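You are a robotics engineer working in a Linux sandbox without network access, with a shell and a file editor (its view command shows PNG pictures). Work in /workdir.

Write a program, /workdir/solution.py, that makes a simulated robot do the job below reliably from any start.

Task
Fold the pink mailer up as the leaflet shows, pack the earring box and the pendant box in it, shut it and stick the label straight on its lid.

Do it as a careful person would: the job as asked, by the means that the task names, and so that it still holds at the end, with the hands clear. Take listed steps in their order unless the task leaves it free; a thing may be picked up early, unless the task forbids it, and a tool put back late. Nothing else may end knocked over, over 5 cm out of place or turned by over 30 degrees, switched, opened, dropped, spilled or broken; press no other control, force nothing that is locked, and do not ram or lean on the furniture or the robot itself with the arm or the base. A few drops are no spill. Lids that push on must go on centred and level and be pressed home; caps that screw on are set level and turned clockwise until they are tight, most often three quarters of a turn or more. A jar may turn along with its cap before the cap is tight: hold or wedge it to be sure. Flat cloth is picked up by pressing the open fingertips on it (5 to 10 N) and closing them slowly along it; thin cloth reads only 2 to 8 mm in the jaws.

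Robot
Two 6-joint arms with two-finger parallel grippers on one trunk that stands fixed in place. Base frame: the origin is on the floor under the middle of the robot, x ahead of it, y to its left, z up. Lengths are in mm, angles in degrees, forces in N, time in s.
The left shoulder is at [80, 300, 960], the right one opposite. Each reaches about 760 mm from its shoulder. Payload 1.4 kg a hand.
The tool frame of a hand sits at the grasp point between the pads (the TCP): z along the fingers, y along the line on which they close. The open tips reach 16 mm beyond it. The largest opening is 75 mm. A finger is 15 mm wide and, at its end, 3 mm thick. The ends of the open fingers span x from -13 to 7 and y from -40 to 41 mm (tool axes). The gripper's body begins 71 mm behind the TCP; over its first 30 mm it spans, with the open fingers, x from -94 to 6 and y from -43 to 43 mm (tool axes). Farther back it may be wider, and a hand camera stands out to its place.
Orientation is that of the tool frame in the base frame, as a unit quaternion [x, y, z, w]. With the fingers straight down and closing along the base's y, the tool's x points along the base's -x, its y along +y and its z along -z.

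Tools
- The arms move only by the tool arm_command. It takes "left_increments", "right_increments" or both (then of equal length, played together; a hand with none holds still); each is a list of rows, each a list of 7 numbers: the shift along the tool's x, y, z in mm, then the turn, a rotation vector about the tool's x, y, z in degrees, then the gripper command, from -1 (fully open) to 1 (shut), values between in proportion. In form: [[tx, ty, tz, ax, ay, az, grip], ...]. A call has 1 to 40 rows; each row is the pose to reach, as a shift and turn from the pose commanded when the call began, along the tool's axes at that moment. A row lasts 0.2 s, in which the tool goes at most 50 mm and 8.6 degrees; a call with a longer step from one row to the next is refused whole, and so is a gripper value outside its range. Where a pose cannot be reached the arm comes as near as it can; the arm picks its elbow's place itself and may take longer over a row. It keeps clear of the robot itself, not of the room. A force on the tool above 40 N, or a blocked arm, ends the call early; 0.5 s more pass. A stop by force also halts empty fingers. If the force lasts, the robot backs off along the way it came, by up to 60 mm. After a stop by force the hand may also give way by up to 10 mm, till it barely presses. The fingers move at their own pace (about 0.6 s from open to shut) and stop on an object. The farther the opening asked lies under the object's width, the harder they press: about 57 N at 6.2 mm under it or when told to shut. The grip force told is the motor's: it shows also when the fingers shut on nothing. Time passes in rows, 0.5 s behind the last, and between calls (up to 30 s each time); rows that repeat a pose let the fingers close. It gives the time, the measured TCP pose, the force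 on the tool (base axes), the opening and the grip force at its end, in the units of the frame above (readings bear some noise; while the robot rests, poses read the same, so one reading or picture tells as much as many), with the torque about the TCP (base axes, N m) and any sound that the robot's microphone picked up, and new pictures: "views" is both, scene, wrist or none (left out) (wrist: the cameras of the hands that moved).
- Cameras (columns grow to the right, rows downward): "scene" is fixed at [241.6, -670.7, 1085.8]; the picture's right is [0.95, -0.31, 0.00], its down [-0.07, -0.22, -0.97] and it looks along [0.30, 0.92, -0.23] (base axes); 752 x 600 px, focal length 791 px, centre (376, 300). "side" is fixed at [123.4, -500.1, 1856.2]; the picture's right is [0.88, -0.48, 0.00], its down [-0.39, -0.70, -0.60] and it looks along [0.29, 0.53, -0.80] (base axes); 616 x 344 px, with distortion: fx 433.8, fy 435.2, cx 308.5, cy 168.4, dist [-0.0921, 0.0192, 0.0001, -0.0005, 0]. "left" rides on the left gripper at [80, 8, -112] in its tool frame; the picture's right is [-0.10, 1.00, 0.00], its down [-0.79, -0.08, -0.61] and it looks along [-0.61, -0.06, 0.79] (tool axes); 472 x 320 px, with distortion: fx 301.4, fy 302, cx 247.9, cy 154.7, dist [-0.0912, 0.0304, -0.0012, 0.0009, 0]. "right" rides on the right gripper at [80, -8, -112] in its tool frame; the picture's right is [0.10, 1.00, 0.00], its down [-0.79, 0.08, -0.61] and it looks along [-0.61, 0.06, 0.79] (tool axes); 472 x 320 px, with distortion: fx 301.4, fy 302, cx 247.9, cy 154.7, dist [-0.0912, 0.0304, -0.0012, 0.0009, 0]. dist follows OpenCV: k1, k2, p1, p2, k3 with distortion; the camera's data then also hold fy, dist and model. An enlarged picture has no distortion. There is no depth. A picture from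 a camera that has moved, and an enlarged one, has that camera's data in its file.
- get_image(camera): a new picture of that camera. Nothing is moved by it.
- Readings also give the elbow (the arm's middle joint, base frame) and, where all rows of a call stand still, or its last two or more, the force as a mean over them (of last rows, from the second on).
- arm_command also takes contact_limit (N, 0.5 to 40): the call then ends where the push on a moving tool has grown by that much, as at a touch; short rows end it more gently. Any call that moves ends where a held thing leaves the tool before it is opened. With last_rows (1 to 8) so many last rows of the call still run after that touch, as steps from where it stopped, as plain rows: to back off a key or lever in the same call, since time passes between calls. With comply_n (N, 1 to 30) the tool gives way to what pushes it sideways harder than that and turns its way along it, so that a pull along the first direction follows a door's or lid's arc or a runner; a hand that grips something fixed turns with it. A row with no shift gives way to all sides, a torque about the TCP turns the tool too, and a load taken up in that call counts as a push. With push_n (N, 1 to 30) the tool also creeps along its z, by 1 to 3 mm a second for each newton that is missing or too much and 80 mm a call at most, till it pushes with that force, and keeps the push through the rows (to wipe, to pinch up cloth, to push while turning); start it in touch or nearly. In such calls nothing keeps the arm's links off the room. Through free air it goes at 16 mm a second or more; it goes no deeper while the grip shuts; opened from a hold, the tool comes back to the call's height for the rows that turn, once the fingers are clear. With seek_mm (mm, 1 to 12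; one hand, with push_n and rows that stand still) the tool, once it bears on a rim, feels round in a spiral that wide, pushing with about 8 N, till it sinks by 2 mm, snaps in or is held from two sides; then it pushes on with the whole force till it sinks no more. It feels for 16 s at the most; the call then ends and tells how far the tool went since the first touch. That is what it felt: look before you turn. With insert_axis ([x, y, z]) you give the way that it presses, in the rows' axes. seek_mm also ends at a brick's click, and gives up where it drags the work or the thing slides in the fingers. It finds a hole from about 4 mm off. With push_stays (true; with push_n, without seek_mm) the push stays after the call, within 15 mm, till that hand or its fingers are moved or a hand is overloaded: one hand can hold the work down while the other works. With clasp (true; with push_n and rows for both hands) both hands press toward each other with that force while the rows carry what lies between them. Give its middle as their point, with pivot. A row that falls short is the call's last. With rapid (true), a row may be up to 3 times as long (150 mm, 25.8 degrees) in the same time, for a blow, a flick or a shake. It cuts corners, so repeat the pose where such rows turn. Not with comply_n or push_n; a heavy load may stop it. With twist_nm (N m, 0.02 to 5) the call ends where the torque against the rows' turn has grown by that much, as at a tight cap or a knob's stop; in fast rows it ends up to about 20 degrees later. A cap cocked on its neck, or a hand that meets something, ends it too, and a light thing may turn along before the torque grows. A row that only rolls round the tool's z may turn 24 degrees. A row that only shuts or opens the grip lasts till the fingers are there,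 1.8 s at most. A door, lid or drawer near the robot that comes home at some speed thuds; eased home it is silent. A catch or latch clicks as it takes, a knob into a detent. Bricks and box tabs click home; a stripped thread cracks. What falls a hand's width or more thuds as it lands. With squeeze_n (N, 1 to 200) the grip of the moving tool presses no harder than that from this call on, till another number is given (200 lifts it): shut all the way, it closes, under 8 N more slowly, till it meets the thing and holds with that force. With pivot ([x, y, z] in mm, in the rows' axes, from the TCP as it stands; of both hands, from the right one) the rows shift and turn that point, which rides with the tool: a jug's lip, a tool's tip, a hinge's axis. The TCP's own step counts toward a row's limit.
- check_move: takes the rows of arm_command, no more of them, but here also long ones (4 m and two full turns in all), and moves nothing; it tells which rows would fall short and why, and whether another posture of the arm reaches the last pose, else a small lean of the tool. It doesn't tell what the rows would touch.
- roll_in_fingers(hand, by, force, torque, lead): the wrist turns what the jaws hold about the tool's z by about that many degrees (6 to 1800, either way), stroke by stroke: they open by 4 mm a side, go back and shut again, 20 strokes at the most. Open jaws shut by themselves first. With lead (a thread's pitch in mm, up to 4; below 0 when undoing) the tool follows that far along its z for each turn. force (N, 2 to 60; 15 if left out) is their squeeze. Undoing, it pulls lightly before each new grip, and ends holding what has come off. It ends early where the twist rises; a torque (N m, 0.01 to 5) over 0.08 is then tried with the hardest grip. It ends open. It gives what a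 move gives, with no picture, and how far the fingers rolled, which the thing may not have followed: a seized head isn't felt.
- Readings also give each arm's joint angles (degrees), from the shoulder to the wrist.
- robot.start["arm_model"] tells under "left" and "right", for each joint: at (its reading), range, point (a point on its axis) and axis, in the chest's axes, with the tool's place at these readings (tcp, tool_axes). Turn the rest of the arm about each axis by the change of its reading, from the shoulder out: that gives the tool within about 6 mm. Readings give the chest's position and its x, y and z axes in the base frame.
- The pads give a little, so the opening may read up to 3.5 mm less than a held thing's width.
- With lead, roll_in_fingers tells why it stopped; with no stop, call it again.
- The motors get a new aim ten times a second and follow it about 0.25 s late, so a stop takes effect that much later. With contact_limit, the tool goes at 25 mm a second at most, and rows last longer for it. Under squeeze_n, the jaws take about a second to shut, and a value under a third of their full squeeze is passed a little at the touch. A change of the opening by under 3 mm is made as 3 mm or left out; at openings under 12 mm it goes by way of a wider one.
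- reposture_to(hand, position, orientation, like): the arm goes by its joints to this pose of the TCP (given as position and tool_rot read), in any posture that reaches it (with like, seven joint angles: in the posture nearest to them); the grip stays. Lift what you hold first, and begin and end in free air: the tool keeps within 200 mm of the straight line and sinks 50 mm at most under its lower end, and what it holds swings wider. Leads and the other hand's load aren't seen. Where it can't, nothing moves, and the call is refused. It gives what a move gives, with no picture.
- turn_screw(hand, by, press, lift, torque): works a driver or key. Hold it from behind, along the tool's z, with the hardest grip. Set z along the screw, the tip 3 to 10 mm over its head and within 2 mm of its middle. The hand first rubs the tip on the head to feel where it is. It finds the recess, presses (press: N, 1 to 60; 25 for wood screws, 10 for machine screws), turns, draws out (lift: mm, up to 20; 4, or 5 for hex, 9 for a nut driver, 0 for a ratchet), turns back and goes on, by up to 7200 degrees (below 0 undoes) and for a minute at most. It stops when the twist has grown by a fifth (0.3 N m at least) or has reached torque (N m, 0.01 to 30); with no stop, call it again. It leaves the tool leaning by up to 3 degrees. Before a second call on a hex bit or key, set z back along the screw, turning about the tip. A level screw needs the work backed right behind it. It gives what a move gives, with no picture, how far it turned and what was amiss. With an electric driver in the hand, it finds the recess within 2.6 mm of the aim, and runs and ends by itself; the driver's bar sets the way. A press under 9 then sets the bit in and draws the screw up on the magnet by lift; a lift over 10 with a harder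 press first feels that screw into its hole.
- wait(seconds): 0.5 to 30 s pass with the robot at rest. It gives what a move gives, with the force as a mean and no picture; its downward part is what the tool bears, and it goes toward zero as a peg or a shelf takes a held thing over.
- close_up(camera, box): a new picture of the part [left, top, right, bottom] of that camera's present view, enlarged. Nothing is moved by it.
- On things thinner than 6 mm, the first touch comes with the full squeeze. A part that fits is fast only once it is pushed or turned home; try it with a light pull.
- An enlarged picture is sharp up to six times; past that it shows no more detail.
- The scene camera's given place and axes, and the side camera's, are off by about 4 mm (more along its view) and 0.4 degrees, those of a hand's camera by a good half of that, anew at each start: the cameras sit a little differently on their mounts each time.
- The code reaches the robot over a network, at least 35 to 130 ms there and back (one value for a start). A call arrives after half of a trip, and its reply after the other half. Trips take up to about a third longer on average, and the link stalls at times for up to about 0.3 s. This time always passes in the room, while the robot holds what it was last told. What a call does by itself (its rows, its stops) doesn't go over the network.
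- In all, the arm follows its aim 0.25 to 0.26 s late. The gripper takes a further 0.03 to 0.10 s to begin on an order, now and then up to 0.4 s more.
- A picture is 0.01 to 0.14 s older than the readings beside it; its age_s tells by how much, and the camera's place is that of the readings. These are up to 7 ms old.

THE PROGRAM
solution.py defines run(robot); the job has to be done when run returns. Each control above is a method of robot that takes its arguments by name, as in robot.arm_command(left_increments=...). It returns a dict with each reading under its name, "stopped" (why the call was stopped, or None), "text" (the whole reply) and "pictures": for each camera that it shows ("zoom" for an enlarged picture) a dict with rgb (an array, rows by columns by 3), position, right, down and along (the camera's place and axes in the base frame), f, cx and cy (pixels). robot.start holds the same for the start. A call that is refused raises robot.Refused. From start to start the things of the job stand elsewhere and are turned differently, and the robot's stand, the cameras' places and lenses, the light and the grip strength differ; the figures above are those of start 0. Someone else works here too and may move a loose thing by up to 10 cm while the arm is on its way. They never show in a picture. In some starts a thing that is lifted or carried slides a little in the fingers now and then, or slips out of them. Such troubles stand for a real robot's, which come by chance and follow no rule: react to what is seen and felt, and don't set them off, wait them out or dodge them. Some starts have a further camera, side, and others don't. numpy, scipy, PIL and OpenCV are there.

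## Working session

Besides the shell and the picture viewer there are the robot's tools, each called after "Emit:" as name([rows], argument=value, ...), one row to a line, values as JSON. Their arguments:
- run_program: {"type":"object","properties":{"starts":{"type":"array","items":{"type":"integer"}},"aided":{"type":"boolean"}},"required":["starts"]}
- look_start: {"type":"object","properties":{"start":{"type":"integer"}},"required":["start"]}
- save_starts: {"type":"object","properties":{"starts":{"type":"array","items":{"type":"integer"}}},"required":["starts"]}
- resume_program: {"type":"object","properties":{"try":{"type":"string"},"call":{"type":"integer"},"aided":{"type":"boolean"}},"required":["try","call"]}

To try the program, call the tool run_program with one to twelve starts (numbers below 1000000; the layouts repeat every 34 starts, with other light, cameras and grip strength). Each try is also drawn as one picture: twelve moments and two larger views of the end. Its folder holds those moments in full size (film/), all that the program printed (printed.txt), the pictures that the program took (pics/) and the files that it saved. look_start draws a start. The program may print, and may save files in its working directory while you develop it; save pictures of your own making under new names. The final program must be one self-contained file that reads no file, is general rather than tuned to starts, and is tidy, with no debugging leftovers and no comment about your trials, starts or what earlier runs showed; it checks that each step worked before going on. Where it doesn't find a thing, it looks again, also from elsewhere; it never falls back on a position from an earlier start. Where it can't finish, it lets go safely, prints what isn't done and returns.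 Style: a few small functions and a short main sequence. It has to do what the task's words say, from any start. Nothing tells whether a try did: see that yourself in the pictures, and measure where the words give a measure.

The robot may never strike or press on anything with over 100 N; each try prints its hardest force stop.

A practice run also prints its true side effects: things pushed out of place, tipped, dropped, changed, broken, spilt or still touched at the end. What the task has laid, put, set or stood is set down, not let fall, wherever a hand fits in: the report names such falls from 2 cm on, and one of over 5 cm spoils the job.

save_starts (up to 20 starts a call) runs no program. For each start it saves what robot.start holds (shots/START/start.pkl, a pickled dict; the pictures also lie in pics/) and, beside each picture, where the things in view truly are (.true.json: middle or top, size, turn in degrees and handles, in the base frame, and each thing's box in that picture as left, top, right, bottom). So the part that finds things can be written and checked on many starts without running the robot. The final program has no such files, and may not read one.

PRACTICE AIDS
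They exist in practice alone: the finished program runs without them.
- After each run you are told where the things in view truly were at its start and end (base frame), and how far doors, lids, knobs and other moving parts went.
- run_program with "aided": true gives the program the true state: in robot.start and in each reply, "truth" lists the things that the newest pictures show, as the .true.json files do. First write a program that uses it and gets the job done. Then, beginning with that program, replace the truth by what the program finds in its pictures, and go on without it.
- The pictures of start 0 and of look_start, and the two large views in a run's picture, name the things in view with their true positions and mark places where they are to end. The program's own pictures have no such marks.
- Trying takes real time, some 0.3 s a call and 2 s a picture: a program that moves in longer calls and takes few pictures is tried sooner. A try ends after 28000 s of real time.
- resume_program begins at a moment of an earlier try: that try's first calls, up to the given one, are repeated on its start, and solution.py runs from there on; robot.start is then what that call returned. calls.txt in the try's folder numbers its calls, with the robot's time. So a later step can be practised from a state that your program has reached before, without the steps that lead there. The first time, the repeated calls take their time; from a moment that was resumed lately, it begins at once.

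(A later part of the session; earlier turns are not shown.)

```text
truly, at the end (base frame, mm): pink mailer middle [418.0, 10.0, 741.0], turned -75.0 degrees; earring box middle [406.0, 48.0, 751.0], turned -75.0 degrees; pink mailer inside top [421.0, 11.0, 742.0], turned -75.0 degrees; pendant box middle [425.0, -18.0, 751.0], turned 104.0 degrees; label middle [426.0, -14.0, 798.0], turned -75.0 degrees; pink mailer left wall top middle [397.0, 86.0, 799.0], turned to 89.4 degrees (shut 90.0, open 0.0); daisy clay bead middle [435.0, 370.0, 748.0], turned -90.0 degrees; pink mailer left outer wall middle [396.0, 88.0, 770.0], turned to 89.5 degrees (shut 90.0, open 0.0); pink mailer right wall top middle [438.0, -66.0, 799.0], turned to 88.8 degrees (shut 90.0, open 0.0); pink mailer right front ear middle [410.0, -73.0, 769.0], turned to 89.4 degrees (shut 90.0, open 0.0); pink mailer left front ear middle [369.0, 78.0, 769.0], turned to 89.4 degrees (shut 90.0, open 0.0); pink mailer left inner wall middle [397.0, 83.0, 771.0], turned to 89.9 degrees (shut 90.0, open 0.0); pink mailer left lid wing middle [399.0, 80.0, 775.0], turned to 90.7 degrees (shut 90.0, open 0.0); pink mailer left back ear middle [424.0, 94.0, 768.0], turned to 89.5 degrees (shut 90.0, open 0.0); pink mailer right outer wall middle [439.0, -68.0, 770.0], turned to 89.5 degrees (shut 90.0, open 0.0); pink mailer right lid wing middle [437.0, -60.0, 775.0], turned to 89.0 degrees (shut 90.0, open 0.0)
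truly, parts that move: pink mailer right front ear turns from 90 (shut) to 0 (open) degrees: -0 at the start, -81 to 172.1 on the way, 89.4 at the end; pink mailer front wall turns from 90 (shut) to 0 (open) degrees: 0 at the start, 0 to 164.9 on the way, 89.4 at the end; pink mailer right outer wall turns from 90 (shut) to 0 (open) degrees: -0 at the start, -0 to 89.7 on the way, 89.5 at the end; pink mailer right wall top turns from 90 (shut) to 0 (open) degrees: -0 at the start, -0 to 100.7 on the way, 88.8 at the end; pink mailer right inner wall turns from 90 (shut) to 0 (open) degrees: -0 at the start, -0 to 104.9 on the way, 90.4 at the end; pink mailer left front ear turns from 90 (shut) to 0 (open) degrees: -0 at the start, -81 to 172.1 on the way, 89.4 at the end; pink mailer left wall top turns from 90 (shut) to 0 (open) degrees: -0 at the start, -0 to 101.2 on the way, 89.4 at the end; pink mailer left inner wall turns from 90 (shut) to 0 (open) degrees: -0 at the start, -0 to 104.9 on the way, 89.9 at the end
333 DONE

start 80: the program ran to its end; ended at 990 s after 379 calls; force stops 0; side effects: none; picture: runs/110_start80/film.png
truly, at the start (base frame, mm): pink mailer middle [510.0, -37.0, 741.0], turned 47.0 degrees; earring box middle [449.0, 307.0, 749.0], turned 57.0 degrees; pink mailer inside top [507.0, -34.0, 742.0], turned 47.0 degrees; pendant box middle [620.0, 282.0, 749.0], turned -176.0 degrees; label middle [596.0, -252.0, 802.0], turned -85.0 degrees; pink mailer tuck flap middle [338.0, 122.0, 741.0], turned to -0.0 degrees (shut 90.0, open 0.0); pink mailer right lid wing middle [457.0, 141.0, 741.0], turned to 0.0 degrees (shut 90.0, open 0.0); pink mailer lid middle [394.0, 71.0, 741.0], turned to -0.0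 degrees (shut 90.0, open 0.0); pink mailer left inner wall middle [394.0, -163.0, 741.0], turned to -0.0 degrees (shut 90.0, open 0.0); pink mailer left back ear middle [385.0, -58.0, 741.0], turned to 0.0 degrees (shut 90.0, open 0.0); pink mailer left wall top middle [415.0, -141.0, 741.0], turned to -0.0 degrees (shut 90.0, open 0.0); pink mailer left lid wing middle [329.0, 3.0, 741.0], turned to 0.0 degrees (shut 90.0, open 0.0); pink mailer left outer wall middle [436.0, -118.0, 741.0], turned to -0.0 degrees (shut 90.0, open 0.0); daisy clay bead middle [435.0, 370.0, 748.0], turned -90.0 degrees; pink mailer right back ear middle [521.0, 90.0, 741.0], turned to 0.0 degrees (shut 90.0, open 0.0); pink mailer back wall middle [452.0, 18.0, 741.0], turned to -0.0 degrees (shut 90.0, open 0.0)
truly, at the end (base frame, mm): pink mailer middle [390.0, 1.0, 741.0], turned -94.0 degrees; earring box middle [393.0, 37.0, 751.0], turned 85.0 degrees; pink mailer inside top [394.0, 0.0, 742.0], turned -94.0 degrees; pendant box middle [383.0, -31.0, 751.0], turned -97.0 degrees; label middle [390.0, -24.0, 798.0], turned -93.0 degrees; pink mailer right wall top middle [385.0, -78.0, 799.0], turned to 88.2 degrees (shut 90.0, open 0.0); pink mailer left wall top middle [395.0, 79.0, 799.0], turned to 89.5 degrees (shut 90.0, open 0.0); pink mailer left front ear middle [366.0, 81.0, 769.0], turned to 89.4 degrees (shut 90.0, open 0.0); pink mailer right front ear middle [356.0, -76.0, 769.0], turned to 89.4 degrees (shut 90.0, open 0.0); pink mailer right outer wall middle [385.0, -80.0, 770.0], turned to 89.5 degrees (shut 90.0, open 0.0); pink mailer left outer wall middle [395.0, 82.0, 770.0], turned to 89.5 degrees (shut 90.0, open 0.0); pink mailer right inner wall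 middle [385.0, -75.0, 771.0], turned to 91.1 degrees (shut 90.0, open 0.0); pink mailer right lid wing middle [385.0, -71.0, 775.0], turned to 91.2 degrees (shut 90.0, open 0.0); pink mailer left lid wing middle [395.0, 73.0, 775.0], turned to 89.0 degrees (shut 90.0, open 0.0); pink mailer left inner wall middle [395.0, 76.0, 771.0], turned to 89.8 degrees (shut 90.0, open 0.0); pink mailer right back ear middle [413.0, -80.0, 768.0], turned to 89.5 degrees (shut 90.0, open 0.0)
truly, parts that move: pink mailer tuck flap turns from 90 (shut) to 0 (open) degrees: -0 at the start, -0.1 to 127.4 on the way, 88.3 at the end; pink mailer right lid wing turns from 90 (shut) to 0 (open) degrees: 0 at the start, 0 to 172.1 on the way, 91.2 at the end; pink mailer lid turns from 90 (shut) to 0 (open) degrees: -0 at the start, -34.9 to 91.3 on the way, 91.3 at the end; pink mailer left inner wall turns from 90 (shut) to 0 (open) degrees: -0 at the start, -0 to 105.7 on the way, 89.8 at the end; pink mailer left back ear turns from 90 (shut) to 0 (open) degrees: 0 at the start, -1.5 to 172 on the way, 89.5 at the end; pink mailer left wall top turns from 90 (shut) to 0 (open) degrees: -0 at the start, -0 to 102.3 on the way, 89.5 at the end; pink mailer left lid wing turns from 90 (shut) to 0 (open) degrees: 0 at the start, -0.4 to 172.1 on the way, 89 at the end; pink mailer left outer wall turns from 90 (shut) to 0 (open) degrees: -0 at the start, -0.4 to 90.4 on the way, 89.5 at the end
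379 DONE

start 81: the program ran to its end; ended at 929 s after 364 calls; force stops 0; side effects: none; picture: runs/110_start81/film.png
truly, at the start (base frame, mm): pink mailer middle [394.0, -25.0, 741.0], turned -111.0 degrees; earring box middle [460.0, 312.0, 749.0], turned 126.0 degrees; pink mailer inside top [397.0, -27.0, 742.0], turned -111.0 degrees; pendant box middle [605.0, 249.0, 749.0], turned -171.0 degrees; label middle [367.0, -281.0, 802.0], turned -91.0 degrees; pink mailer left front ear middle [357.0, 97.0, 741.0], turned to -0.0 degrees (shut 90.0, open 0.0); pink mailer right front ear middle [284.0, -91.0, 741.0], turned to -0.0 degrees (shut 90.0, open 0.0); pink mailer right outer wall middle [354.0, -128.0, 741.0], turned to -0.0 degrees (shut 90.0, open 0.0); pink mailer right wall top middle [343.0, -157.0, 741.0], turned to -0.0 degrees (shut 90.0, open 0.0); pink mailer right inner wall middle [332.0, -186.0, 741.0], turned to -0.0 degrees (shut 90.0, open 0.0); pink mailer front wall middle [319.0, 3.0, 741.0], turned to 0.0 degrees (shut 90.0, open 0.0); pink mailer left outer wall middle [433.0, 77.0, 741.0], turned to -0.0 degrees (shut 90.0, open 0.0); pink mailer left wall top middle [445.0, 107.0, 741.0], turned to -0.0 degrees (shut 90.0, open 0.0); pink mailer left inner wall middle [456.0, 135.0, 741.0], turned to -0.0 degrees (shut 90.0, open 0.0); pink mailer right back ear middle [431.0, -147.0, 741.0], turned to 0.0 degrees (shut 90.0, open 0.0); label stand middle [369.0, -281.0, 771.0], turned -91.0 degrees
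truly, at the end (base frame, mm): pink mailer middle [400.0, 74.0, 741.0], turned -99.0 degrees; pink mailer inside top [404.0, 73.0, 742.0], turned -99.0 degrees; pendant box middle [392.0, 44.0, 751.0], turned -102.0 degrees; label middle [396.0, 50.0, 799.0], turned -100.0 degrees; daisy clay bead middle [385.0, 370.0, 748.0], turned -90.0 degrees; label stand middle [370.0, -282.0, 771.0], turned -90.0 degrees; pink mailer right wall top middle [387.0, -4.0, 799.0], turned to 88.7 degrees (shut 90.0, open 0.0); brass spacer bead middle [385.0, 430.0, 744.0], turned -90.0 degrees; pink mailer left wall top middle [412.0, 151.0, 799.0], turned to 87.7 degrees (shut 90.0, open 0.0); pink mailer left front ear middle [383.0, 156.0, 769.0], turned to 89.4 degrees (shut 90.0, open 0.0); white clay bead middle [455.0, 370.0, 745.0], turned -90.0 degrees; pink mailer right front ear middle [359.0, 0.0, 769.0], turned to 89.4 degrees (shut 90.0, open 0.0); pink mailer right outer wall middle [387.0, -6.0, 770.0], turned to 89.5 degrees (shut 90.0, open 0.0); pink mailer right inner wall middle [388.0, -1.0, 771.0], turned to 90.6 degrees (shut 90.0, open 0.0); pink mailer right lid wing middle [389.0, 3.0, 775.0], turned to 91.5 degrees (shut 90.0, open 0.0); pink mailer left outer wall middle [412.0, 154.0, 770.0], turned to 89.5 degrees (shut 90.0, open 0.0)
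truly, parts that move: pink mailer left front ear turns from 90 (shut) to 0 (open) degrees: -0 at the start, -75.4 to 172.1 on the way, 89.4 at the end; pink mailer right front ear turns from 90 (shut) to 0 (open) degrees: -0 at the start, -75.4 to 172.1 on the way, 89.4 at the end; pink mailer right outer wall turns from 90 (shut) to 0 (open) degrees: -0 at the start, -1.5 to 89.7 on the way, 89.5 at the end; pink mailer right wall top turns from 90 (shut) to 0 (open) degrees: -0 at the start, -0 to 100.2 on the way, 88.7 at the end; pink mailer right inner wall turns from 90 (shut) to 0 (open) degrees: -0 at the start, -0 to 104.2 on the way, 90.6 at the end; pink mailer front wall turns from 90 (shut) to 0 (open) degrees: 0 at the start, 0 to 162.8 on the way, 89.4 at the end; pink mailer left outer wall turns from 90 (shut) to 0 (open) degrees: -0 at the start, -0 to 90.3 on the way, 89.5 at the end; pink mailer left wall top turns from 90 (shut) to 0 (open) degrees: -0 at the start, -0 to 100.4 on the way, 87.7 at the end
364 DONE

start 83: the program ran to its end; ended at 946 s after 371 calls; force stops 0; side effects: none; picture: runs/110_start83/film.png
truly, at the start (base frame, mm): pink mailer middle [452.0, 169.0, 741.0], turned -106.0 degrees; earring box middle [316.0, 375.0, 749.0], turned 5.0 degrees; pink mailer inside top [456.0, 168.0, 742.0], turned -106.0 degrees; pendant box middle [411.0, 347.0, 750.0], turned 61.0 degrees; label middle [505.0, -232.0, 802.0], turned -98.0 degrees; pink mailer left front ear middle [404.0, 286.0, 741.0], turned to -0.0 degrees (shut 90.0, open 0.0); pink mailer front wall middle [376.0, 190.0, 741.0], turned to 0.0 degrees (shut 90.0, open 0.0); daisy clay bead middle [385.0, 420.0, 748.0], turned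 -90.0 degrees; pink mailer right inner wall middle [406.0, 3.0, 741.0], turned to 0.0 degrees (shut 90.0, open 0.0); pink mailer right front ear middle [350.0, 93.0, 741.0], turned to 0.0 degrees (shut 90.0, open 0.0); pink mailer left outer wall middle [482.0, 275.0, 741.0], turned to -0.0 degrees (shut 90.0, open 0.0); pink mailer left wall top middle [490.0, 305.0, 741.0], turned to 0.0 degrees (shut 90.0, open 0.0); pink mailer right wall top middle [415.0, 32.0, 741.0], turned to 0.0 degrees (shut 90.0, open 0.0); pink mailer left inner wall middle [498.0, 334.0, 741.0], turned to 0.0 degrees (shut 90.0, open 0.0); white clay bead middle [455.0, 420.0, 745.0], turned -90.0 degrees; pink mailer right outer wall middle [423.0, 63.0, 741.0], turned to -0.0 degrees (shut 90.0, open 0.0)
truly, at the end (base frame, mm): pink mailer middle [387.0, 7.0, 741.0], turned -95.0 degrees; earring box middle [385.0, 45.0, 751.0], turned -96.0 degrees; pink mailer inside top [391.0, 7.0, 742.0], turned -95.0 degrees; pendant box middle [382.0, -21.0, 751.0], turned 84.0 degrees; label middle [388.0, -19.0, 798.0], turned -95.0 degrees; pink mailer right wall top middle [380.0, -71.0, 799.0], turned to 88.6 degrees (shut 90.0, open 0.0); pink mailer left wall top middle [394.0, 86.0, 799.0], turned to 88.9 degrees (shut 90.0, open 0.0); pink mailer left front ear middle [365.0, 88.0, 769.0], turned to 89.4 degrees (shut 90.0, open 0.0); pink mailer right front ear middle [351.0, -69.0, 769.0], turned to 89.4 degrees (shut 90.0, open 0.0); black clay slug middle [385.0, -370.0, 747.0], turned -90.0 degrees; pink mailer right outer wall middle [380.0, -74.0, 770.0], turned to 89.5 degrees (shut 90.0, open 0.0); pink mailer left outer wall middle [394.0, 88.0, 770.0], turned to 89.5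 degrees (shut 90.0, open 0.0); pink mailer right inner wall middle [381.0, -68.0, 771.0], turned to 90.6 degrees (shut 90.0, open 0.0); pink mailer right lid wing middle [381.0, -65.0, 775.0], turned to 90.4 degrees (shut 90.0, open 0.0); pink mailer left lid wing middle [393.0, 80.0, 775.0], turned to 89.0 degrees (shut 90.0, open 0.0); pink mailer left inner wall middle [393.0, 83.0, 771.0], turned to 90.4 degrees (shut 90.0, open 0.0)
truly, parts that move: pink mailer left front ear turns from 90 (shut) to 0 (open) degrees: -0 at the start, -76.6 to 172.1 on the way, 89.4 at the end; pink mailer front wall turns from 90 (shut) to 0 (open) degrees: 0 at the start, 0 to 163.3 on the way, 89.4 at the end; pink mailer right inner wall turns from 90 (shut) to 0 (open) degrees: 0 at the start, 0 to 103.2 on the way, 90.6 at the end; pink mailer right front ear turns from 90 (shut) to 0 (open) degrees: 0 at the start, -76.6 to 172.1 on the way, 89.4 at the end; pink mailer left outer wall turns from 90 (shut) to 0 (open) degrees: -0 at the start, -0 to 90.3 on the way, 89.5 at the end; pink mailer left wall top turns from 90 (shut) to 0 (open) degrees: 0 at the start, 0 to 101.4 on the way, 88.9 at the end; pink mailer right wall top turns from 90 (shut) to 0 (open) degrees: 0 at the start, 0 to 101.8 on the way, 88.6 at the end; pink mailer left inner wall turns from 90 (shut) to 0 (open) degrees: 0 at the start, 0 to 104.2 on the way, 90.4 at the end
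371 DONE

start 118: the program ran to its end; ended at 1026 s after 397 calls; force stops 0; side effects: none; picture: runs/110_start118/film.png
truly, at the start (base frame, mm): pink mailer middle [325.0, -59.0, 741.0], turned -91.0 degrees; earring box middle [264.0, 232.0, 749.0], turned -43.0 degrees; pink mailer inside top [329.0, -59.0, 742.0], turned -91.0 degrees; pendant box middle [484.0, 196.0, 749.0], turned -83.0 degrees; label middle [462.0, -241.0, 802.0], turned -122.0 degrees; pink mailer left inner wall middle [328.0, 113.0, 741.0], turned to -0.0 degrees (shut 90.0, open 0.0); pink mailer left wall top middle [327.0, 82.0, 741.0], turned to -0.0 degrees (shut 90.0, open 0.0); pink mailer left outer wall middle [327.0, 51.0, 741.0], turned to -0.0 degrees (shut 90.0, open 0.0); pink mailer left front ear middle [248.0, 43.0, 741.0], turned to -0.0 degrees (shut 90.0, open 0.0); pink mailer right outer wall middle [324.0, -169.0, 741.0], turned to -0.0 degrees (shut 90.0, open 0.0); pink mailer left back ear middle [405.0, 41.0, 741.0], turned to 0.0 degrees (shut 90.0, open 0.0); pink mailer right wall top middle [323.0, -200.0, 741.0], turned to -0.0 degrees (shut 90.0, open 0.0); pink mailer right front ear middle [246.0, -158.0, 741.0], turned to -0.0 degrees (shut 90.0, open 0.0); pink mailer front wall middle [246.0, -58.0, 741.0], turned to 0.0 degrees (shut 90.0, open 0.0); pink mailer right back ear middle [402.0, -161.0, 741.0], turned to 0.0 degrees (shut 90.0, open 0.0); pink mailer back wall middle [405.0, -60.0, 741.0], turned to -0.0 degrees (shut 90.0, open 0.0)
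truly, at the end (base frame, mm): pink mailer middle [379.0, 65.0, 741.0], turned -96.0 degrees; earring box middle [382.0, 99.0, 751.0], turned -96.0 degrees; pink mailer inside top [383.0, 64.0, 742.0], turned -96.0 degrees; pendant box middle [375.0, 35.0, 751.0], turned -99.0 degrees; label middle [380.0, 39.0, 798.0], turned -96.0 degrees; daisy clay bead middle [335.0, 370.0, 748.0], turned -90.0 degrees; white clay bead middle [405.0, 370.0, 745.0], turned -90.0 degrees; brass spacer bead middle [335.0, 430.0, 744.0], turned -90.0 degrees; pink mailer right wall top middle [370.0, -14.0, 799.0], turned to 89.1 degrees (shut 90.0, open 0.0); pink mailer left wall top middle [387.0, 143.0, 799.0], turned to 88.2 degrees (shut 90.0, open 0.0); pink mailer left front ear middle [358.0, 146.0, 769.0], turned to 89.4 degrees (shut 90.0, open 0.0); pink mailer right front ear middle [341.0, -10.0, 769.0], turned to 89.4 degrees (shut 90.0, open 0.0); pink mailer right outer wall middle [370.0, -16.0, 770.0], turned to 89.5 degrees (shut 90.0, open 0.0); label stand middle [463.0, -242.0, 771.0], turned -122.0 degrees; pink mailer right inner wall middle [370.0, -11.0, 771.0], turned to 90.2 degrees (shut 90.0, open 0.0); pink mailer left outer wall middle [388.0, 145.0, 770.0], turned to 89.5 degrees (shut 90.0, open 0.0)
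truly, parts that move: pink mailer left inner wall turns from 90 (shut) to 0 (open) degrees: -0 at the start, -0 to 102.4 on the way, 91.1 at the end; pink mailer left wall top turns from 90 (shut) to 0 (open) degrees: -0 at the start, -0 to 100.3 on the way, 88.2 at the end; pink mailer left outer wall turns from 90 (shut) to 0 (open) degrees: -0 at the start, -0.1 to 90.4 on the way, 89.5 at the end; pink mailer left front ear turns from 90 (shut) to 0 (open) degrees: -0 at the start, -77.9 to 172.1 on the way, 89.4 at the end; pink mailer right outer wall turns from 90 (shut) to 0 (open) degrees: -0 at the start, -0.6 to 89.7 on the way, 89.5 at the end; pink mailer left back ear turns from 90 (shut) to 0 (open) degrees: 0 at the start, -2.2 to 172 on the way, 89.5 at the end; pink mailer right wall top turns from 90 (shut) to 0 (open) degrees: -0 at the start, -0 to 101.2 on the way, 89.1 at the end; pink mailer right front ear turns from 90 (shut) to 0 (open) degrees: -0 at the start, -77.9 to 172.1 on the way, 89.4 at the end
397 DONE

start 90: the program ran to its end; ended at 1233 s after 507 calls; force stops 0; side effects: none; picture: runs/110_start90/film.png
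truly, at the start (base frame, mm): pink mailer middle [457.0, 38.0, 741.0], turned -114.0 degrees; earring box middle [399.0, 332.0, 749.0], turned 50.0 degrees; pink mailer inside top [461.0, 36.0, 742.0], turned -114.0 degrees; pendant box middle [689.0, 155.0, 749.0], turned 10.0 degrees; label middle [646.0, -229.0, 802.0], turned -114.0 degrees; pink mailer front wall middle [384.0, 70.0, 741.0], turned to 0.0 degrees (shut 90.0, open 0.0); pink mailer right inner wall middle [388.0, -120.0, 741.0], turned to -0.0 degrees (shut 90.0, open 0.0); pink mailer left front ear middle [426.0, 161.0, 741.0], turned to -0.0 degrees (shut 90.0, open 0.0); pink mailer right wall top middle [400.0, -92.0, 741.0], turned to -0.0 degrees (shut 90.0, open 0.0); pink mailer right front ear middle [345.0, -23.0, 741.0], turned to -0.0 degrees (shut 90.0, open 0.0); pink mailer right outer wall middle [413.0, -63.0, 741.0], turned to -0.0 degrees (shut 90.0, open 0.0); pink mailer left outer wall middle [501.0, 138.0, 741.0], turned to -0.0 degrees (shut 90.0, open 0.0); pink mailer right back ear middle [488.0, -86.0, 741.0], turned to 0.0 degrees (shut 90.0, open 0.0); pink mailer left wall top middle [514.0, 167.0, 741.0], turned to -0.0 degrees (shut 90.0, open 0.0); pink mailer left inner wall middle [526.0, 195.0, 741.0], turned to -0.0 degrees (shut 90.0, open 0.0); daisy clay bead middle [485.0, 370.0, 748.0], turned -90.0 degrees
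truly, at the end (base frame, mm): pink mailer middle [455.0, -17.0, 741.0], turned -70.0 degrees; earring box middle [445.0, 17.0, 751.0], turned 109.0 degrees; pink mailer inside top [459.0, -15.0, 742.0], turned -70.0 degrees; pendant box middle [461.0, -45.0, 751.0], turned 108.0 degrees; label middle [463.0, -39.0, 798.0], turned -69.0 degrees; pink mailer left wall top middle [427.0, 57.0, 799.0], turned to 89.8 degrees (shut 90.0, open 0.0); pink mailer left outer wall middle [427.0, 59.0, 770.0], turned to 89.5 degrees (shut 90.0, open 0.0); pink mailer right front ear middle [455.0, -101.0, 769.0], turned to 89.4 degrees (shut 90.0, open 0.0); pink mailer left inner wall middle [428.0, 54.0, 771.0], turned to 89.5 degrees (shut 90.0, open 0.0); pink mailer left lid wing middle [430.0, 51.0, 775.0], turned to 90.6 degrees (shut 90.0, open 0.0); pink mailer left back ear middle [454.0, 67.0, 768.0], turned to 89.5 degrees (shut 90.0, open 0.0); pink mailer right wall top middle [483.0, -91.0, 799.0], turned to 89.3 degrees (shut 90.0, open 0.0); pink mailer left front ear middle [400.0, 47.0, 769.0], turned to 89.4 degrees (shut 90.0, open 0.0); daisy clay bead middle [485.0, 370.0, 748.0], turned -90.0 degrees; pink mailer right outer wall middle [483.0, -93.0, 770.0], turned to 89.5 degrees (shut 90.0, open 0.0); pink mailer right lid wing middle [481.0, -85.0, 775.0], turned to 89.0 degrees (shut 90.0, open 0.0)
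truly, parts that move: pink mailer front wall turns from 90 (shut) to 0 (open) degrees: 0 at the start, 0 to 164.9 on the way, 89.4 at the end; pink mailer right inner wall turns from 90 (shut) to 0 (open) degrees: -0 at the start, -0 to 105.6 on the way, 90 at the end; pink mailer left front ear turns from 90 (shut) to 0 (open) degrees: -0 at the start, -76.1 to 172.1 on the way, 89.4 at the end; pink mailer right wall top turns from 90 (shut) to 0 (open) degrees: -0 at the start, -0 to 100.4 on the way, 89.3 at the end; pink mailer right front ear turns from 90 (shut) to 0 (open) degrees: -0 at the start, -76.1 to 172.1 on the way, 89.4 at the end; pink mailer right outer wall turns from 90 (shut) to 0 (open) degrees: -0 at the start, -1.5 to 89.7 on the way, 89.5 at the end; pink mailer left outer wall turns from 90 (shut) to 0 (open) degrees: -0 at the start, -0.2 to 90.4 on the way, 89.5 at the end; pink mailer right back ear turns from 90 (shut) to 0 (open) degrees: 0 at the start, -3.2 to 172 on the way, 89.5 at the end
507 DONE

start 126: the program ran to its end; ended at 1078 s after 422 calls; force stops 0; side effects: none; picture: runs/110_start126/film.png
truly, at the start (base frame, mm): pink mailer middle [486.0, -43.0, 741.0], turned 42.0 degrees; earring box middle [556.0, 199.0, 749.0], turned 174.0 degrees; pink mailer inside top [483.0, -40.0, 742.0], turned 42.0 degrees; pendant box middle [409.0, 251.0, 749.0], turned -147.0 degrees; label middle [465.0, -301.0, 802.0], turned -50.0 degrees; pink mailer tuck flap middle [330.0, 132.0, 741.0], turned to -0.0 degrees (shut 90.0, open 0.0); pink mailer lid middle [380.0, 76.0, 741.0], turned to -0.0 degrees (shut 90.0, open 0.0); pink mailer left lid wing middle [309.0, 14.0, 741.0], turned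 to 0.0 degrees (shut 90.0, open 0.0); pink mailer right lid wing middle [449.0, 139.0, 741.0], turned to 0.0 degrees (shut 90.0, open 0.0); pink mailer left inner wall middle [358.0, -157.0, 741.0], turned to -0.0 degrees (shut 90.0, open 0.0); pink mailer left wall top middle [381.0, -137.0, 741.0], turned to -0.0 degrees (shut 90.0, open 0.0); pink mailer left back ear middle [359.0, -51.0, 741.0], turned to 0.0 degrees (shut 90.0, open 0.0); pink mailer back wall middle [433.0, 17.0, 741.0], turned to -0.0 degrees (shut 90.0, open 0.0); pink mailer left outer wall middle [404.0, -116.0, 741.0], turned to -0.0 degrees (shut 90.0, open 0.0); pink mailer right back ear middle [509.0, 83.0, 741.0], turned to 0.0 degrees (shut 90.0, open 0.0); daisy clay bead middle [335.0, 320.0, 748.0], turned -90.0 degrees
truly, at the end (base frame, mm): pink mailer middle [432.0, -15.0, 741.0], turned -77.0 degrees; earring box middle [425.0, 22.0, 751.0], turned 102.0 degrees; pink mailer inside top [436.0, -14.0, 742.0], turned -77.0 degrees; pendant box middle [441.0, -41.0, 751.0], turned -78.0 degrees; label middle [439.0, -38.0, 798.0], turned -77.0 degrees; daisy clay bead middle [335.0, 320.0, 748.0], turned -90.0 degrees; white clay bead middle [405.0, 320.0, 745.0], turned -90.0 degrees; label stand middle [466.0, -299.0, 771.0], turned -50.0 degrees; pink mailer left wall top middle [415.0, 62.0, 799.0], turned to 88.0 degrees (shut 90.0, open 0.0); teal clay bead middle [475.0, 320.0, 745.0], turned -90.0 degrees; pink mailer left outer wall middle [414.0, 64.0, 770.0], turned to 89.5 degrees (shut 90.0, open 0.0); pink mailer right wall top middle [449.0, -92.0, 799.0], turned to 88.8 degrees (shut 90.0, open 0.0); pink mailer left front ear middle [386.0, 55.0, 769.0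], turned to 89.4 degrees (shut 90.0, open 0.0); pink mailer right front ear middle [421.0, -98.0, 769.0], turned to 89.4 degrees (shut 90.0, open 0.0); pink clay bead middle [405.0, 380.0, 746.0], turned -90.0 degrees; pink mailer left inner wall middle [415.0, 59.0, 771.0], turned to 91.3 degrees (shut 90.0, open 0.0)
truly, parts that move: pink mailer tuck flap turns from 90 (shut) to 0 (open) degrees: -0 at the start, -0.7 to 127 on the way, 88.2 at the end; pink mailer lid turns from 90 (shut) to 0 (open) degrees: -0 at the start, -34.6 to 91.4 on the way, 91.4 at the end; pink mailer left lid wing turns from 90 (shut) to 0 (open) degrees: 0 at the start, 0 to 172.1 on the way, 90.5 at the end; pink mailer right lid wing turns from 90 (shut) to 0 (open) degrees: 0 at the start, 0 to 172 on the way, 89 at the end; pink mailer left inner wall turns from 90 (shut) to 0 (open) degrees: -0 at the start, -0 to 104.3 on the way, 91.3 at the end; pink mailer left wall top turns from 90 (shut) to 0 (open) degrees: -0 at the start, -0 to 100.3 on the way, 88 at the end; pink mailer left back ear turns from 90 (shut) to 0 (open) degrees: 0 at the start, 0 to 172 on the way, 89.5 at the end; pink mailer back wall turns from 90 (shut) to 0 (open) degrees: -0 at the start, -1.2 to 91.7 on the way, 91 at the end
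422 DONE
```

```bash
cd /workdir; python ns.py 110 | cut -c1-700
```

```text
== 110_start118 47 calibrated 0.93 | 397 DONE
== 110_start126 47 calibrated 0.95 | 135 astray: [6.4 -2. 4.8] | 139 astray: [6.6 -2.7 5.] | 404 stopped in row 4 (right hand): the held thing left the tool; the commanded pose is now | 422 DONE
== 110_start68 47 calibrated 0.93 | 59 put the earring box aside: the left fingers stand 37.0 mm apart | 374 err [1.1 3. 0.3] | 374 DONE
== 110_start70 47 calibrated 0.97 | 375 err [0.4 2.9 0.1] | 375 DONE
== 110_start72 47 calibrated 0.95 | 367 DONE
== 110_start74 47 calibrated 0.97 | 280 pack the earring box: the left fingers stand 29.8 mm apart | 313 SHORT left row 10 (row 10: the arm would meet the other arm; short by 3.0 mm and 0.0 d | 313 pack the earring box: the arm cannot get there | 314 SHORT left row 1 (row 1: the arm would meet the other arm; short by 14.0 mm and 2.0 de | 314 pack the earring box: the arm cannot get there | 315 SHORT left row 1 (row 1: the arm would meet the other arm; short by 14.0 mm and 1.0 de | 315 pack the earring box: the arm cannot get there | 316 SHORT left row 1 (row 1: the arm would meet the other arm; short by 13.0 mm and 1.0 de | 316 pack the earring box: the arm cannot get there | 316 GAVE UP pac
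== 110_start75 47 calibrated 0.95 | 374 stopped in row 4 (right hand): the held thing left the tool; the commanded pose is now | 392 DONE
== 110_start77 47 calibrated 0.97 | 333 DONE
== 110_start80 47 calibrated 0.96 | 379 DONE
== 110_start81 47 calibrated 0.95 | 364 DONE
== 110_start83 47 calibrated 0.87 | 200 err [-0.3 -2.6 -0.7] | 248 pack the earring box: the left fingers stand 37.0 mm apart | 259 err [-0.8 -3.1 -0.8] | 371 DONE
== 110_start90 47 calibrated 0.96 | 47 survey: the pendant box is not clear to see | 94 calibrated 0.95 | 382 shut the lid: the pictures do not show it done | 416 shut the lid: the pictures do not show it done | 450 shut the lid: the pictures do not show it done | 507 DONE
```

```bash
cd /workdir && python mt.py 110; python tr.py 110_start74 305 318; python ns.py 110
```

```text
110_start74 313 l other row 10/16 by 3.0 motor-b3 -8 read-row [30, 12, 2] step 13.4 toend 30.6
110_start74 314 l other row 1/26 by 14.0 motor-b3 -15 read-row [28, 32] step 15.1 toend 229.7
110_start74 315 l other row 1/26 by 14.0 fa10-motor 217 read-row [239, 245] step 13.7 toend 229.7
110_start74 316 l other row 1/26 by 13.0 fa10-motor 217 read-row [239, 245] step 13.7 toend 229.7
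305 get  
306 get  
307 arm l[-300.5   92.9   79.8] want[-302.   93.   80.] w0.0 g39.4 f[0. 0. 3.]  
308 get  
309 arm l[-227.1  125.4   36. ] want[-228.  125.   35.] w75.0 g0.0 f[0. 1. 1.]  
310 arm l[-227.3  123.6    1.6] want[-228.  125.    3.] w48.4 g23.4 f[-2. -3.  2.]  
311 arm l[-225.9  126.3   40.5] want[-228.  125.   42.] w48.4 g23.5 f[-0.  1. -3.]  
312 arm l[-189.9  -11.7   87.3] want[-190.  -12.   88.] w48.4 g23.6 f[ 2.  3. -1.]  
313 arm l[-29.9 -10.6  87. ] want[-22.   4.  73.] w48.4 g24.0 f[-5. -2. -1.]  
314 arm l[-30.5 -11.   86.9] want[-228.  125.   85.] w48.4 g23.7 f[-4. -2. -0.]  
315 arm l[-30.5 -11.   86.9] want[-228.  125.   85.] w48.4 g23.4 f[-4. -1.  1.]  
316 arm l[-30.5 -11.   86.9] want[-228.  125.   85.] w48.4 g23.5 f[-4. -2. -0.]  
== 110_start118 47 calibrated 0.93 | 397 DONE
== 110_start126 47 calibrated 0.95 | 135 astray: [6.4 -2. 4.8] | 139 astray: [6.6 -2.7 5.] | 404 stopped in row 4 (right hand): the held thing left the tool; the commanded pose is now | 422 DONE
== 110_start68 47 calibrated 0.93 | 59 put the earring box aside: the left fingers stand 37.0 mm apart | 374 err [1.1 3. 0.3] | 374 DONE
== 110_start70 47 calibrated 0.97 | 375 err [0.4 2.9 0.1] | 375 DONE
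== 110_start72 47 calibrated 0.95 | 367 DONE
== 110_start74 47 calibrated 0.97 | 280 pack the earring box: the left fingers stand 29.8 mm apart | 313 SHORT left row 10 (row 10: the arm would meet the other arm; short by 3.0 mm and 0.0 d | 313 pack the earring box: the arm cannot get there | 314 SHORT left row 1 (row 1: the arm would meet the other arm; short by 14.0 mm and 2.0 de | 314 pack the earring box: the arm cannot get there | 315 SHORT left row 1 (row 1: the arm would meet the other arm; short by 14.0 mm and 1.0 de | 315 pack the earring box: the arm cannot get there | 316 SHORT left row 1 (row 1: the arm would meet the other arm; short by 13.0 mm and 1.0 de | 316 pack the earring box: the arm cannot get there | 316 GAVE UP pack the earring box
== 110_start75 47 calibrated 0.95 | 374 stopped in row 4 (right hand): the held thing left the tool; the commanded pose is now | 392 DONE
== 110_start77 47 calibrated 0.97 | 333 DONE
== 110_start80 47 calibrated 0.96 | 379 DONE
== 110_start81 47 calibrated 0.95 | 364 DONE
== 110_start83 47 calibrated 0.87 | 200 err [-0.3 -2.6 -0.7] | 248 pack the earring box: the left fingers stand 37.0 mm apart | 259 err [-0.8 -3.1 -0.8] | 371 DONE
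== 110_start90 47 calibrated 0.96 | 47 survey: the pendant box is not clear to see | 94 calibrated 0.95 | 382 shut the lid: the pictures do not show it done | 416 shut the lid: the pictures do not show it done | 450 shut the lid: the pictures do not show it done | 507 DONE
```

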